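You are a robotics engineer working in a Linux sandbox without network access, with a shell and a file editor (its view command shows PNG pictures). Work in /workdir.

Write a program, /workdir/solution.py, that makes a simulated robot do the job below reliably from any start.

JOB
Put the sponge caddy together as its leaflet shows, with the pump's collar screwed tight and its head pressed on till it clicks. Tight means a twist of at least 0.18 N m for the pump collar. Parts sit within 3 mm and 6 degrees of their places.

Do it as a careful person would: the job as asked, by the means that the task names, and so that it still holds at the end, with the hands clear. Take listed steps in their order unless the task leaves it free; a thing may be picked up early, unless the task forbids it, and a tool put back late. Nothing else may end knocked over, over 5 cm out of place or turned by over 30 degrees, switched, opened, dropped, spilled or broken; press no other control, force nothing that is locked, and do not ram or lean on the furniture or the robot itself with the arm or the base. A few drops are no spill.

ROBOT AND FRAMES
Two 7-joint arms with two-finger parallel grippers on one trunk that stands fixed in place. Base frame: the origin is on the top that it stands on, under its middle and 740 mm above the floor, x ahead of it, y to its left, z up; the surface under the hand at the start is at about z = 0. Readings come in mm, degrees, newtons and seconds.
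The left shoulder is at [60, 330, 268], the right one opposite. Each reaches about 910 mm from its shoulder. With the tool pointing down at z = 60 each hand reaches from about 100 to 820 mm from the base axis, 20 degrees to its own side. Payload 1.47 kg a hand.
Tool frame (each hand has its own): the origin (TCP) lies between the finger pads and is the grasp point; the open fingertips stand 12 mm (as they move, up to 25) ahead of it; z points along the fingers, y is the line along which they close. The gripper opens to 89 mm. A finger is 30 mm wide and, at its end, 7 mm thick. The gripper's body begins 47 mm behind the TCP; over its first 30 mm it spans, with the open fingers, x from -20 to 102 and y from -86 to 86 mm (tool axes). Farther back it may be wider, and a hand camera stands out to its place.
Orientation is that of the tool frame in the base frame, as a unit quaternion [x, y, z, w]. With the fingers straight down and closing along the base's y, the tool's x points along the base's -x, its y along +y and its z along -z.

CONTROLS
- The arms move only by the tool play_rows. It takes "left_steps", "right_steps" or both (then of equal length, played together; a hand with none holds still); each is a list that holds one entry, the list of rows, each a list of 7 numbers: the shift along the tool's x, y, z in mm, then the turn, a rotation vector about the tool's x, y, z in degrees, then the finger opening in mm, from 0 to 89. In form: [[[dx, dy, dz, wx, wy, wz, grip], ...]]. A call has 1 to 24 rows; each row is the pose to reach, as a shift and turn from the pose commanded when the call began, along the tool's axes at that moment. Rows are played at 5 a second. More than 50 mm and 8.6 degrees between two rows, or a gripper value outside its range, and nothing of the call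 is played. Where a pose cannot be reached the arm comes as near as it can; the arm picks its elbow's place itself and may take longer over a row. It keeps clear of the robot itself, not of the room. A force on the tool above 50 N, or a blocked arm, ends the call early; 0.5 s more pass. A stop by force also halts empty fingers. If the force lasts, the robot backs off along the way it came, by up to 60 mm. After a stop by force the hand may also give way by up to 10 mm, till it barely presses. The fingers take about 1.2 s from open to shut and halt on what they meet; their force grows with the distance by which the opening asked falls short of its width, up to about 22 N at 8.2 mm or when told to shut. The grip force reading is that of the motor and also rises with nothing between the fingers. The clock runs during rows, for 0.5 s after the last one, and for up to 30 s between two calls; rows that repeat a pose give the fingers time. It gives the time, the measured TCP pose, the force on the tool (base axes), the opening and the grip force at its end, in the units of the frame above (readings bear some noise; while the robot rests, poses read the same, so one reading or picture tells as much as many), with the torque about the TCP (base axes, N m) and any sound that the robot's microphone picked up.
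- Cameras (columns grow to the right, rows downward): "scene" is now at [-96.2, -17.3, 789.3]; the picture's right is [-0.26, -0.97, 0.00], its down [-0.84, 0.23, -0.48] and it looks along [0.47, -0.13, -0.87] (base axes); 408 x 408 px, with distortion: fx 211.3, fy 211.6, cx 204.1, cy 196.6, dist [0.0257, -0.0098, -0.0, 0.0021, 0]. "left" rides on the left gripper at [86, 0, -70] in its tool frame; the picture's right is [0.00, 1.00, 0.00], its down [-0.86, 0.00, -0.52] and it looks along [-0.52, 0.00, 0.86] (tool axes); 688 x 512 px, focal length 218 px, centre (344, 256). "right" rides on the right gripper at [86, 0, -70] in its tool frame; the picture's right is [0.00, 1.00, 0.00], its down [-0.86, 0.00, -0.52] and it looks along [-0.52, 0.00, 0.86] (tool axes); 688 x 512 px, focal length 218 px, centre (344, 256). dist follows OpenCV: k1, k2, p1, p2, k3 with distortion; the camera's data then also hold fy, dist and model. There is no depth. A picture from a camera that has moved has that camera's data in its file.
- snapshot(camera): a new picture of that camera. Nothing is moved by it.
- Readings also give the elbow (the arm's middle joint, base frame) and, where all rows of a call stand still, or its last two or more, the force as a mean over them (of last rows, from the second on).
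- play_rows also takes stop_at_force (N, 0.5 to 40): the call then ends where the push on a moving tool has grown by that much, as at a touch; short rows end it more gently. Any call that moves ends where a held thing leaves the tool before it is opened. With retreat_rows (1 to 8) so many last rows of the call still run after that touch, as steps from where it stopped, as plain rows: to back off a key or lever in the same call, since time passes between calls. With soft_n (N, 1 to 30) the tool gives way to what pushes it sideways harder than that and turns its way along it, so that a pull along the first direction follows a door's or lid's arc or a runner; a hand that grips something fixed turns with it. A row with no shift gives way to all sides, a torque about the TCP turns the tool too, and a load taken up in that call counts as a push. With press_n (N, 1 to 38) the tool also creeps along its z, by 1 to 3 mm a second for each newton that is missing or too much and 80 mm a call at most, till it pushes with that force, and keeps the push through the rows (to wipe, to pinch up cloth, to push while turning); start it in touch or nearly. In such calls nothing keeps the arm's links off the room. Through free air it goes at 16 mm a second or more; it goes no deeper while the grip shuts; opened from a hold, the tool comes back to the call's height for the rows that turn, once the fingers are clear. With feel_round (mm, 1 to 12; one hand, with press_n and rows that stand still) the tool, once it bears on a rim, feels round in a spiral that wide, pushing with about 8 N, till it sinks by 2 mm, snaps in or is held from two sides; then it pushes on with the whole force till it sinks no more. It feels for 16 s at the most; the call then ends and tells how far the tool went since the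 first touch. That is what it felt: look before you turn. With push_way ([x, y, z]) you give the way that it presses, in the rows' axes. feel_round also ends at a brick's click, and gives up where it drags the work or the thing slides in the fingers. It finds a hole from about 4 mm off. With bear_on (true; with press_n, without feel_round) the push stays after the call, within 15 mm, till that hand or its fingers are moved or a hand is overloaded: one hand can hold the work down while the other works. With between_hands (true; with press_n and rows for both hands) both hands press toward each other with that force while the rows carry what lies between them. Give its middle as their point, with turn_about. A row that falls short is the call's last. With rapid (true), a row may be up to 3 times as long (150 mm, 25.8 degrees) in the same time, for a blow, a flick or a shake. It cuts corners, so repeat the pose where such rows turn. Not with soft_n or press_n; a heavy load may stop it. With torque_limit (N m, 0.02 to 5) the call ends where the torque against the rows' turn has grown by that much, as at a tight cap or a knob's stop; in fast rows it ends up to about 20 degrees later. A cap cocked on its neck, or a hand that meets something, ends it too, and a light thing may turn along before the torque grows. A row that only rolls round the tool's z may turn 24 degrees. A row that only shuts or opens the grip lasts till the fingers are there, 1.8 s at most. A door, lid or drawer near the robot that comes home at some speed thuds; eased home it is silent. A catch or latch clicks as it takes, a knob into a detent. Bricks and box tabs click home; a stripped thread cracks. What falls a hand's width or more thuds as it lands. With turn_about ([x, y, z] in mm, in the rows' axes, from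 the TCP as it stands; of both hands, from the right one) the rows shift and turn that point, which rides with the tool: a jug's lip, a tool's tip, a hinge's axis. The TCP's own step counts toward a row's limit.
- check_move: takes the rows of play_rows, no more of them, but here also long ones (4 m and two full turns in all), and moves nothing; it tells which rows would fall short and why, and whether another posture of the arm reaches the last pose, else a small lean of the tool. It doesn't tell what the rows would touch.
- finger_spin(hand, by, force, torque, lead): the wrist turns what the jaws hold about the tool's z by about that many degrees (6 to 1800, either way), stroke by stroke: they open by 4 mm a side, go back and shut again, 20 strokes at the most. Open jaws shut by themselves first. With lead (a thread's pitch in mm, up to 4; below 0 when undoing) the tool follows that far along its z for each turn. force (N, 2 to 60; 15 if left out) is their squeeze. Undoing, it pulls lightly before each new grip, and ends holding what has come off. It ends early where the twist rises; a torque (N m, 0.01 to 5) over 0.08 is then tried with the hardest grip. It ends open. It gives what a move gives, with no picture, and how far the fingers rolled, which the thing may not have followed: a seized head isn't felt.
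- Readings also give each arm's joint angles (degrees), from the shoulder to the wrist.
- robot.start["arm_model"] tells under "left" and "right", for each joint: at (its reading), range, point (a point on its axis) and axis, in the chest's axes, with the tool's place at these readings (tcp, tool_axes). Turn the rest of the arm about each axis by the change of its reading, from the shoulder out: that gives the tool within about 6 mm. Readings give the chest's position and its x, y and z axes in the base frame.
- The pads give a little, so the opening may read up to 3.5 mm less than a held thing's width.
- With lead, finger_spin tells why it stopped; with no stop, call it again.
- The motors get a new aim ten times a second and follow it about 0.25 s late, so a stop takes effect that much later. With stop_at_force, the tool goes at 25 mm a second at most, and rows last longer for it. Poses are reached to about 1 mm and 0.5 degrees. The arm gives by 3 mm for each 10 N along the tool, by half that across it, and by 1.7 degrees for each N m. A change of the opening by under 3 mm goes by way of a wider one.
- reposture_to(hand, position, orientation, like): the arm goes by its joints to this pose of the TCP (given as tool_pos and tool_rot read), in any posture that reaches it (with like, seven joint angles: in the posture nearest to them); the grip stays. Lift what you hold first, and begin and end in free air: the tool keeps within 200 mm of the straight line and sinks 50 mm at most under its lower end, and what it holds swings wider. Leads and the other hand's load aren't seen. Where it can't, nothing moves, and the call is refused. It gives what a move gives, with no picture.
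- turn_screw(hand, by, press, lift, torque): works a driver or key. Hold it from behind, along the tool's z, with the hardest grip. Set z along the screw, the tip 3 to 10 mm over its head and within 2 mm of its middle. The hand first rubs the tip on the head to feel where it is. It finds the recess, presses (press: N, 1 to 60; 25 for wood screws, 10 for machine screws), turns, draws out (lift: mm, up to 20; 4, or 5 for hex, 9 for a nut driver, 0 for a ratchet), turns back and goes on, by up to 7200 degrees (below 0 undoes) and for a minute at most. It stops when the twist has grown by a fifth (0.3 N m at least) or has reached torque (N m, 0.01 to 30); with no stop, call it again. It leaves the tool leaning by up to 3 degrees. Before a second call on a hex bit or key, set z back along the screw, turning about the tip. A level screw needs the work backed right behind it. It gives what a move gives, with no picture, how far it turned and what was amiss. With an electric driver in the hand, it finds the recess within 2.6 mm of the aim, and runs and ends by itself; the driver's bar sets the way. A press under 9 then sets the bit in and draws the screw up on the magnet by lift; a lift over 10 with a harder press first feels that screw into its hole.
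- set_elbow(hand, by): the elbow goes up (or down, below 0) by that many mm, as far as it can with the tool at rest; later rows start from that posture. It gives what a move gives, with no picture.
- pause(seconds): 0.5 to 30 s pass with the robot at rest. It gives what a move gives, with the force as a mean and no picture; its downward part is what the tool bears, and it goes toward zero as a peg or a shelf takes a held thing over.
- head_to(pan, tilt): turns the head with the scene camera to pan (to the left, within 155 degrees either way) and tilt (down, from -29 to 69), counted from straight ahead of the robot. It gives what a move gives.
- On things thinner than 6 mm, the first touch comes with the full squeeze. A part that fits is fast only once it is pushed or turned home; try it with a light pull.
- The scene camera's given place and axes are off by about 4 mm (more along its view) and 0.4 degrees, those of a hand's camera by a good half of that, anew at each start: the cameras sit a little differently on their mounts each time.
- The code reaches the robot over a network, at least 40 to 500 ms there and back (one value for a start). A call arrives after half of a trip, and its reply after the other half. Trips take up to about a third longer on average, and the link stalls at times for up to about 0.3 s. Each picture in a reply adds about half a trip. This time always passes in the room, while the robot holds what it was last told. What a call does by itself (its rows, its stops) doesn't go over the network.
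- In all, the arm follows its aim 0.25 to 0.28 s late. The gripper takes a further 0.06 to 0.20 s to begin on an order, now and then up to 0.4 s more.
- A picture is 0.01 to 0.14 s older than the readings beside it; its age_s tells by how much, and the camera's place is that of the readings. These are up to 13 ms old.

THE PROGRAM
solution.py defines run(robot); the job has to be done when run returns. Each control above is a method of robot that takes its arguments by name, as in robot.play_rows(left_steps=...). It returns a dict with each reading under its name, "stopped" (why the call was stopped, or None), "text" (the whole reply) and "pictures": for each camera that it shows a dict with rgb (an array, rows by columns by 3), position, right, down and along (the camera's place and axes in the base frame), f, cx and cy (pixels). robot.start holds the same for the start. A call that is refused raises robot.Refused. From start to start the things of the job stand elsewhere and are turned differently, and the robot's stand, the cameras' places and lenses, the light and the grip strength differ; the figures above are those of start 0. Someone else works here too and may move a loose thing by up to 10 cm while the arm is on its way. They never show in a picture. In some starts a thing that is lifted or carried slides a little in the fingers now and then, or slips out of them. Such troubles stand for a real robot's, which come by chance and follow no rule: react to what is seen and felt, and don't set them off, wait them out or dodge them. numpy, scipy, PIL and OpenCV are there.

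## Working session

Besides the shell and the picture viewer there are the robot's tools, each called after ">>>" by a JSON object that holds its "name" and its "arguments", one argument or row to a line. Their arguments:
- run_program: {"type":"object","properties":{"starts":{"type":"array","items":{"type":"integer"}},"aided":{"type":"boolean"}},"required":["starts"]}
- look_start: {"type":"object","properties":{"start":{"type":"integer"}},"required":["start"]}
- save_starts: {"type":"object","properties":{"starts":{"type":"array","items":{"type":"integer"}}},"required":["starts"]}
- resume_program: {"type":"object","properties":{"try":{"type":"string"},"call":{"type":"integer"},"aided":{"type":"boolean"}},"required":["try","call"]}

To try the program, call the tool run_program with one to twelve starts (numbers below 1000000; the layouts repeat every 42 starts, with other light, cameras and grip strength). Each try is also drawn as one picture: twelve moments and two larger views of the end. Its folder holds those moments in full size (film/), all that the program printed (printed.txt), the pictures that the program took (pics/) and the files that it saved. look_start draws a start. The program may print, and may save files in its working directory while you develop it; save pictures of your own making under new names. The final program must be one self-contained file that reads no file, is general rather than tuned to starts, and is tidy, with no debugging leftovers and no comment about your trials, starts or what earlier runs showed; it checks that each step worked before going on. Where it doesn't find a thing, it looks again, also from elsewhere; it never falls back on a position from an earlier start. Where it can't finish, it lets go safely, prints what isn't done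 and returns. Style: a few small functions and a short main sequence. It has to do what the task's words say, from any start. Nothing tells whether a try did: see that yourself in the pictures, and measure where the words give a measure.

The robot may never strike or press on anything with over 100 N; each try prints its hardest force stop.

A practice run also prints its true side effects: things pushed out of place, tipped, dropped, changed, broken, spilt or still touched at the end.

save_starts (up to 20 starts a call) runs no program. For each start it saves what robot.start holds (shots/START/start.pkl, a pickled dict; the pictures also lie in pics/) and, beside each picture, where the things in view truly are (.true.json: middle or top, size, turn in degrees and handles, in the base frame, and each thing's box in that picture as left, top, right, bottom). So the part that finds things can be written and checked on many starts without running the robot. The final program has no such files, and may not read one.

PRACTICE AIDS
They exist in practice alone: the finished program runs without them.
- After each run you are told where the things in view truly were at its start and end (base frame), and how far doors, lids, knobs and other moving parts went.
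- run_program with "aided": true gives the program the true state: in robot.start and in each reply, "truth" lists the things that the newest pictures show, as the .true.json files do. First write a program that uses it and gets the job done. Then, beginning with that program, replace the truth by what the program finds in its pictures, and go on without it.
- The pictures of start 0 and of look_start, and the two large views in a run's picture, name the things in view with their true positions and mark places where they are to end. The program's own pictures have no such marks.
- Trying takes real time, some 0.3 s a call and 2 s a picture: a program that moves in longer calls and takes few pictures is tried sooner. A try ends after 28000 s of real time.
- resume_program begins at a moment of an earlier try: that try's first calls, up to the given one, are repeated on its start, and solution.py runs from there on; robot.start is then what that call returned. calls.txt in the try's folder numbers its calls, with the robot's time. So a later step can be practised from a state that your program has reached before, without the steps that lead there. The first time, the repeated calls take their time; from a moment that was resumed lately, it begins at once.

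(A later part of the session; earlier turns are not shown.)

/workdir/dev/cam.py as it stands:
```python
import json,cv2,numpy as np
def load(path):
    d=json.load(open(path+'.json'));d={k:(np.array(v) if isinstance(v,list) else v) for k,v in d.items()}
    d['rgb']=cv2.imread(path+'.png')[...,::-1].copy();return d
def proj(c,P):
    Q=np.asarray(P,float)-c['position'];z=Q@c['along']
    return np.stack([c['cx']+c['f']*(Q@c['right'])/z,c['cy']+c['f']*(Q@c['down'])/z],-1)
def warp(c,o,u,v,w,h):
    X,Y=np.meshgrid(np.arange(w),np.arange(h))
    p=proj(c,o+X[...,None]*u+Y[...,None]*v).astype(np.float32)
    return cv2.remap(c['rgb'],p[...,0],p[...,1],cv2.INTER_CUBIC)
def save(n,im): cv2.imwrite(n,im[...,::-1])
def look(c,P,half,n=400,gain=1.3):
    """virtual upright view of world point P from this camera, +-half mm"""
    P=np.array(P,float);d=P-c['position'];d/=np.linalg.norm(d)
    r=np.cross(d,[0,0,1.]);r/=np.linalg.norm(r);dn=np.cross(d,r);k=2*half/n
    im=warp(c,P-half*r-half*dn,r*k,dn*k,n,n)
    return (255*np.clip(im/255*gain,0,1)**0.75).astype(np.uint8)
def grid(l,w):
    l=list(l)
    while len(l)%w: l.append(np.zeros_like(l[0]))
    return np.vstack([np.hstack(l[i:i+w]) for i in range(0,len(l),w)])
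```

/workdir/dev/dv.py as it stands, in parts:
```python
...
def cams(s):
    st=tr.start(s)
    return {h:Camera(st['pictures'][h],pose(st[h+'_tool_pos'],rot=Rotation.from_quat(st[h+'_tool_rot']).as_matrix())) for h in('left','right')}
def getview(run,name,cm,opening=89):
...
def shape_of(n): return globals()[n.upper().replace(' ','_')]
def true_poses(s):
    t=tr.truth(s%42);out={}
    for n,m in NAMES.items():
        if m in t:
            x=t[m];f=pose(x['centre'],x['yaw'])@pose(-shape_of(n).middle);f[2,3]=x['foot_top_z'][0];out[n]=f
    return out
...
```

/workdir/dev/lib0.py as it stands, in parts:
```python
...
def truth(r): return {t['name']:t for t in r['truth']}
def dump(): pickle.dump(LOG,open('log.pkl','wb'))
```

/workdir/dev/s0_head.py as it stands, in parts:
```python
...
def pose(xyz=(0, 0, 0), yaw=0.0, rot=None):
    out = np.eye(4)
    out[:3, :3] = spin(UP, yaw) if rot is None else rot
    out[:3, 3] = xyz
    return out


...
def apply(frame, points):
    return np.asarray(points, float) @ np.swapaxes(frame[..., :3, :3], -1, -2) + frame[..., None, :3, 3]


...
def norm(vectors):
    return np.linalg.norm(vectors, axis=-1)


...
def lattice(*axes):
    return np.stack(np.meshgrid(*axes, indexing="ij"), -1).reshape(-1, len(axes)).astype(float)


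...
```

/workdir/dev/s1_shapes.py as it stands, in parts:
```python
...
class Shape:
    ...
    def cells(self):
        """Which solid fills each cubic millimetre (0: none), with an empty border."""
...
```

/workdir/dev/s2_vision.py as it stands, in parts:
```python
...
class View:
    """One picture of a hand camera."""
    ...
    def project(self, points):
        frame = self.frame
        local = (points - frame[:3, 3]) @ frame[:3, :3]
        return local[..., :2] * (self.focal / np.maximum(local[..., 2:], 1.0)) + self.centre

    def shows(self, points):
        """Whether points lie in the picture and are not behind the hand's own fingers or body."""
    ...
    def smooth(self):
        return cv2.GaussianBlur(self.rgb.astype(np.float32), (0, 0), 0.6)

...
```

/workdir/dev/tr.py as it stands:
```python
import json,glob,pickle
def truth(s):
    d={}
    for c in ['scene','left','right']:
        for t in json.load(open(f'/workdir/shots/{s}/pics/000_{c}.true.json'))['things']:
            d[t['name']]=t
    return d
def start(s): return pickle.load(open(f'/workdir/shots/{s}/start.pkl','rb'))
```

View /workdir/dev/a.png

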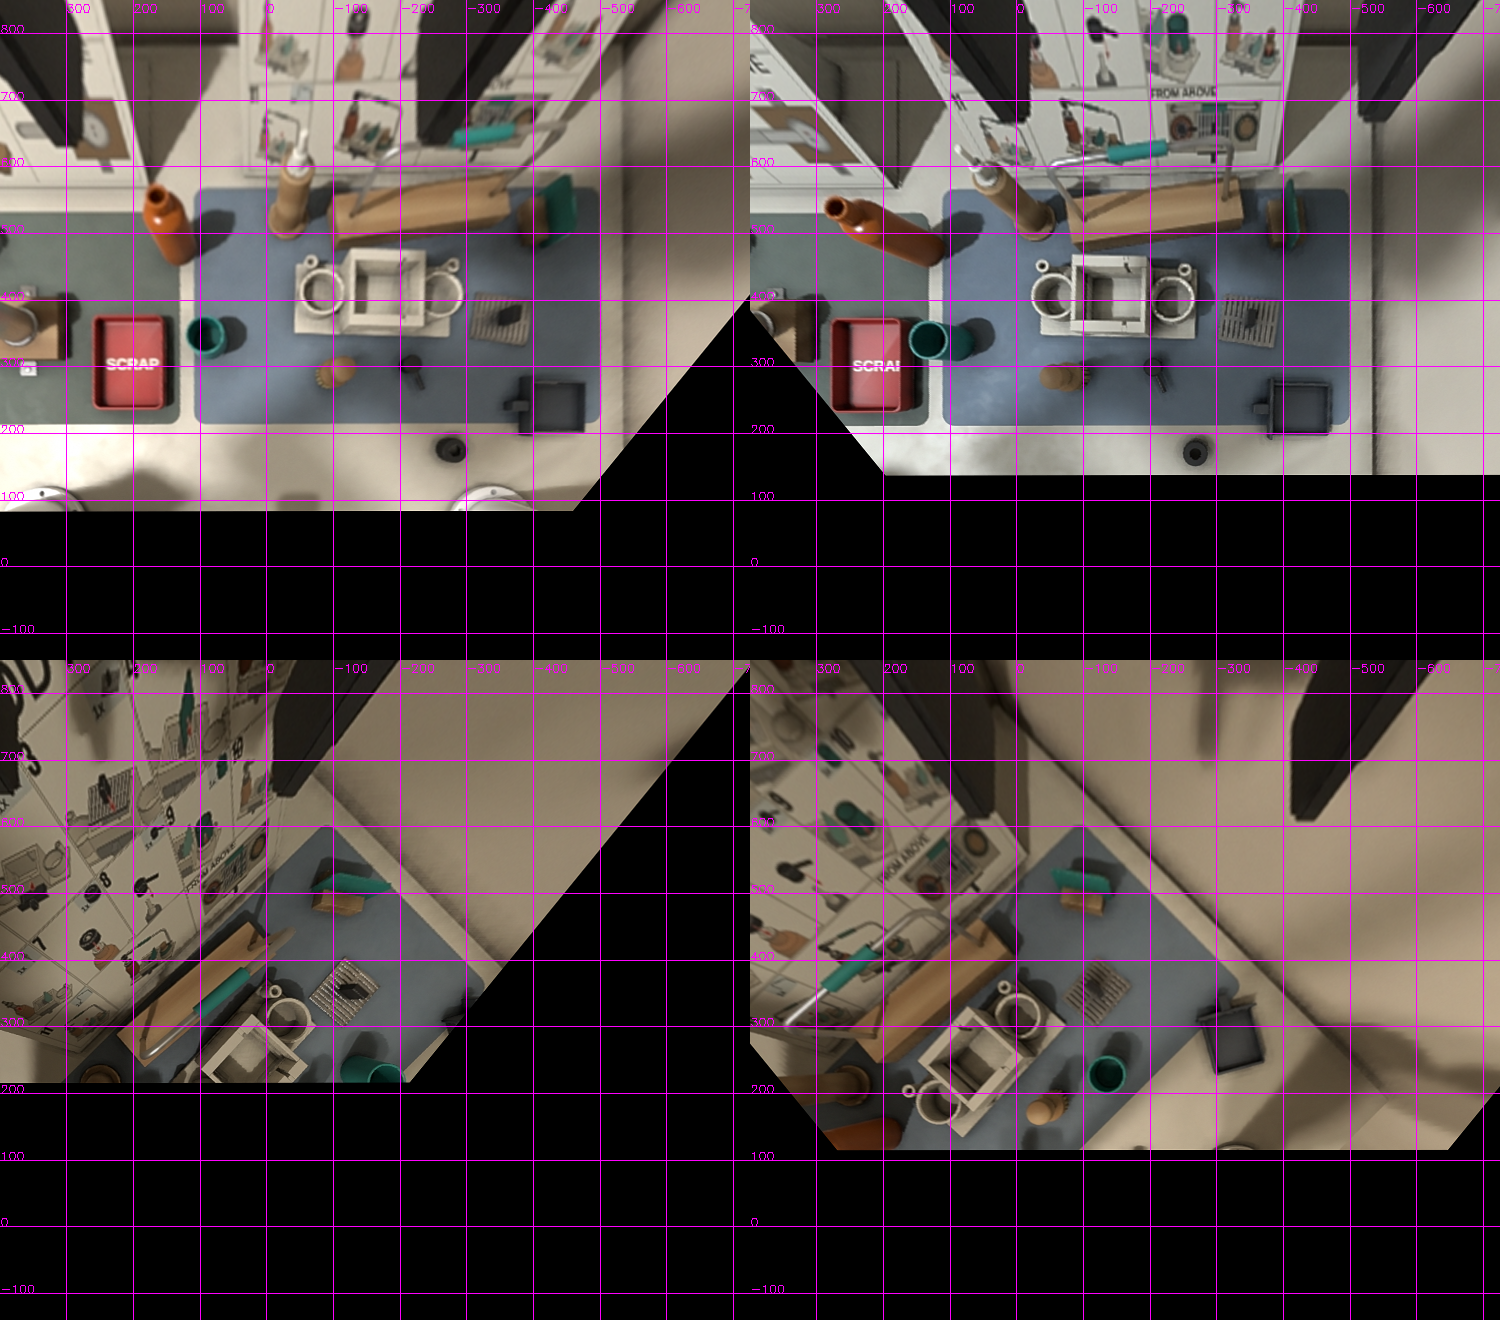

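```bash
cd /workdir/dev
cat > col.py <<'E'
from dv import *
def room(s):
    t=tr.truth(s%42);s%=42
    if s==37: return pose((262,-5,0),45)
    tray={0:(205,250),3:(205,200),5:(205,100),27:(305,250),35:(255,250)}.get(s) or t['scrap tray']['centre'][:2]
    return pose((tray[0]+85,tray[1]-395,0))
_surf={}
def surf(n):
    if n not in _surf:
        sh=shape_of(n);idx=np.argwhere((sh.cells>0)&~sh.core);_surf[n]=(idx+sh.low-.5,np.array([x.paint for x in sh.solids])[sh.cells[tuple(idx.T)]-1])
    return _surf[n]
PAINTS=['none','cream','slate','steel','teal','amber','white','black','wood','bristle','mat','table','green']
def labels(v,poses,R):
    lab=np.zeros((512,688),np.uint8);P=[];L=[]
    for name,(x,y) in {'mat':((-165,165),(-295,295)),'table':((-270,-190),(-320,300)),'green':((10,130),(340,420))}.items():
        c=apply(R,[(x[0],y[0],0),(x[1],y[0],0),(x[1],y[1],0),(x[0],y[1],0)]);g=apply(R,lattice(np.arange(*x,1.),np.arange(*y,1.),[0]))
        g=g[(np.hypot(g[:,0]-60,abs(g[:,1])-330)>130)&(g[:,0]>90)]
        P.append(g);L.append(np.full(len(g),PAINTS.index(name)))
    for n,f in poses.items():
        p,l=surf(n);P.append(apply(f,p));L.append(np.array([PAINTS.index(k) for k in np.unique(l)])[np.unique(l,return_inverse=True)[1]])
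    P=np.vstack(P);L=np.hstack(L);ok=v.shows(P);P,L=P[ok],L[ok];o=np.argsort(-norm(P-v.eye));px=np.round(v.project(P[o])).astype(int)
    lab[px[:,1],px[:,0]]=L[o]
    lab=cv2.medianBlur(lab,3);return lab
if __name__=='__main__':
    out=[]
    for s in range(46):
        st=tr.start(s);cm=cams(s);tp=true_poses(s)
        for h in('left','right'):
            v=View(st['pictures'][h],cm[h],89);lab=labels(v,tp,room(s));d={}
            for k in range(1,len(PAINTS)):
                m=cv2.erode((lab==k).astype(np.uint8),np.ones((5,5) if k not in(3,6,9) else (3,3),np.uint8))>0
                if m.sum()>5: x=v.smooth[m];d[PAINTS[k]]=x[np.random.permutation(len(x))[:400]]
            out.append((s,h,d,v.smooth[:420:6,::6].reshape(-1,3)))
    pickle.dump(out,open('col.pkl','wb'))
E
time python col.py; cat > t5.py <<'E'
import pickle,numpy as np,cv2
np.set_printoptions(precision=2,suppress=True,linewidth=170)
D=pickle.load(open('col.pkl','rb'))
def feat(x):
    l=np.log(x+6);return np.stack([l[...,0]-l[...,2],l[...,1]-(l[...,0]+l[...,2])/2,l.mean(-1)],-1)
def ref1(d,a):
    f=feat(a);return np.median(f[f[:,2]>np.percentile(f[:,2],60)],0)
def ref2(d,a): return np.median(feat(d['mat']),0)
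for ref in (lambda d,a:0,ref1,ref2):
    print()
    for k in ['cream','slate','steel','teal','amber','white','black','wood','bristle','mat','table','green']:
        F=[feat(d[k])-ref(d,a) for s,h,d,a in D if k in d and 'mat' in d];M=np.array([np.median(f,0) for f in F]);A=np.vstack(F)
        print(k.ljust(8),len(F),np.median(A,0),'between',M.std(0),'all',(np.percentile(A,84,0)-np.percentile(A,16,0))/2)
E
python t5.py
```

```text
cream    90 [0.29 0.04 4.63] between [0.07 0.01 0.21] all [0.08 0.02 0.43]
slate    85 [0.06 0.01 4.11] between [0.09 0.01 0.31] all [0.08 0.02 0.37]
steel    92 [0.23 0.02 4.57] between [0.07 0.01 0.18] all [0.09 0.02 0.27]
teal     92 [-0.54  0.43  3.88] between [0.11 0.04 0.28] all [0.25 0.12 0.57]
amber    81 [1.29 0.01 4.  ] between [0.19 0.04 0.24] all [0.33 0.08 0.35]
white    84 [0.24 0.03 4.88] between [0.07 0.01 0.23] all [0.09 0.02 0.34]
black    82 [0.14 0.01 3.93] between [0.07 0.02 0.37] all [0.08 0.02 0.51]
wood     92 [0.65 0.06 4.36] between [0.07 0.01 0.2 ] all [0.09 0.02 0.38]
bristle  62 [0.59 0.12 3.99] between [0.11 0.02 0.28] all [0.17 0.05 0.39]
mat      92 [-0.04  0.02  4.62] between [0.06 0.01 0.14] all [0.07 0.02 0.31]
table    51 [0.24 0.03 5.1 ] between [0.06 0.01 0.15] all [0.07 0.01 0.22]
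green    88 [0.12 0.07 4.68] between [0.06 0.02 0.15] all [0.06 0.02 0.12]

cream    90 [ 0.07  0.01 -0.48] between [0.03 0.   0.17] all [0.06 0.01 0.41]
slate    85 [-0.18 -0.02 -1.02] between [0.06 0.   0.28] all [0.07 0.01 0.38]
steel    92 [ 0.01 -0.01 -0.54] between [0.06 0.   0.17] all [0.08 0.01 0.26]
teal     92 [-0.78  0.4  -1.24] between [0.09 0.04 0.27] all [0.24 0.12 0.59]
amber    81 [ 1.07 -0.01 -1.13] between [0.18 0.04 0.21] all [0.32 0.07 0.33]
white    84 [ 0.01  0.   -0.26] between [0.03 0.01 0.22] all [0.05 0.01 0.34]
black    82 [-0.09 -0.02 -1.22] between [0.05 0.01 0.37] all [0.07 0.01 0.51]
wood     92 [ 0.43  0.03 -0.75] between [0.04 0.   0.18] all [0.07 0.01 0.36]
bristle  62 [ 0.36  0.1  -1.11] between [0.09 0.02 0.26] all [0.16 0.05 0.39]
mat      92 [-0.27 -0.01 -0.48] between [0.03 0.   0.13] all [0.05 0.01 0.31]
table    51 [ 0.01  0.   -0.04] between [0.03 0.   0.12] all [0.05 0.01 0.21]
green    88 [-0.1   0.04 -0.45] between [0.03 0.01 0.11] all [0.03 0.01 0.07]

cream    90 [ 0.35  0.02 -0.  ] between [0.04 0.   0.24] all [0.06 0.01 0.44]
slate    85 [ 0.1  -0.01 -0.51] between [0.06 0.   0.29] all [0.06 0.01 0.37]
steel    92 [ 0.28  0.01 -0.05] between [0.04 0.   0.18] all [0.06 0.01 0.27]
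teal     92 [-0.5   0.41 -0.75] between [0.09 0.04 0.3 ] all [0.24 0.12 0.58]
amber    81 [ 1.35  0.   -0.64] between [0.17 0.04 0.23] all [0.32 0.07 0.35]
white    84 [0.29 0.01 0.25] between [0.05 0.01 0.24] all [0.07 0.01 0.34]
black    82 [ 0.19 -0.01 -0.73] between [0.04 0.01 0.35] all [0.05 0.01 0.49]
wood     92 [ 0.7   0.04 -0.26] between [0.03 0.   0.2 ] all [0.06 0.01 0.37]
bristle  62 [ 0.65  0.11 -0.65] between [0.1  0.02 0.28] all [0.16 0.04 0.39]
mat      92 [0. 0. 0.] between [0. 0. 0.] all [0.04 0.01 0.28]
table    51 [0.29 0.02 0.46] between [0.03 0.   0.16] all [0.04 0.01 0.23]
green    88 [0.16 0.05 0.04] between [0.02 0.01 0.16] all [0.01 0.01 0.13]
real	2m43.016s
user	3m0.393s
sys	0m6.325s
```

```bash
cd /workdir/dev; cat >> t5.py <<'E'
K=['cream','slate','steel','white','black','wood','bristle','mat','table','green','amber','teal'];ims=[]
for k in K:
    A=np.vstack([feat(d[k])-ref1(d,a) for s,h,d,a in D if k in d]);r=(-.5,.7) if k not in('amber','teal') else (-1.5,2)
    H=np.histogram2d(A[:,2],A[:,0],(100,120),((-2.6,.6),r))[0][::-1];im=cv2.applyColorMap((255*(H/H.max())**.4).astype(np.uint8),cv2.COLORMAP_INFERNO);im=cv2.resize(im,None,fx=3,fy=3,interpolation=0)
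    for x in(-1,-.4,-.2,0,.2,.4,1): cv2.line(im,(int((x-r[0])/(r[1]-r[0])*360),0),(int((x-r[0])/(r[1]-r[0])*360),300),(90,90,90) if x else (200,200,200))
    for y in(-2,-1,0): cv2.line(im,(0,int((.6-y)/3.2*300)),(360,int((.6-y)/3.2*300)),(90,90,90))
    cv2.putText(im,k,(5,20),0,.7,(255,255,255));ims.append(im)
from cam import grid
cv2.imwrite('a.png',grid(ims,4))
E
python t5.py >/dev/null
```

```text
(no output)
```

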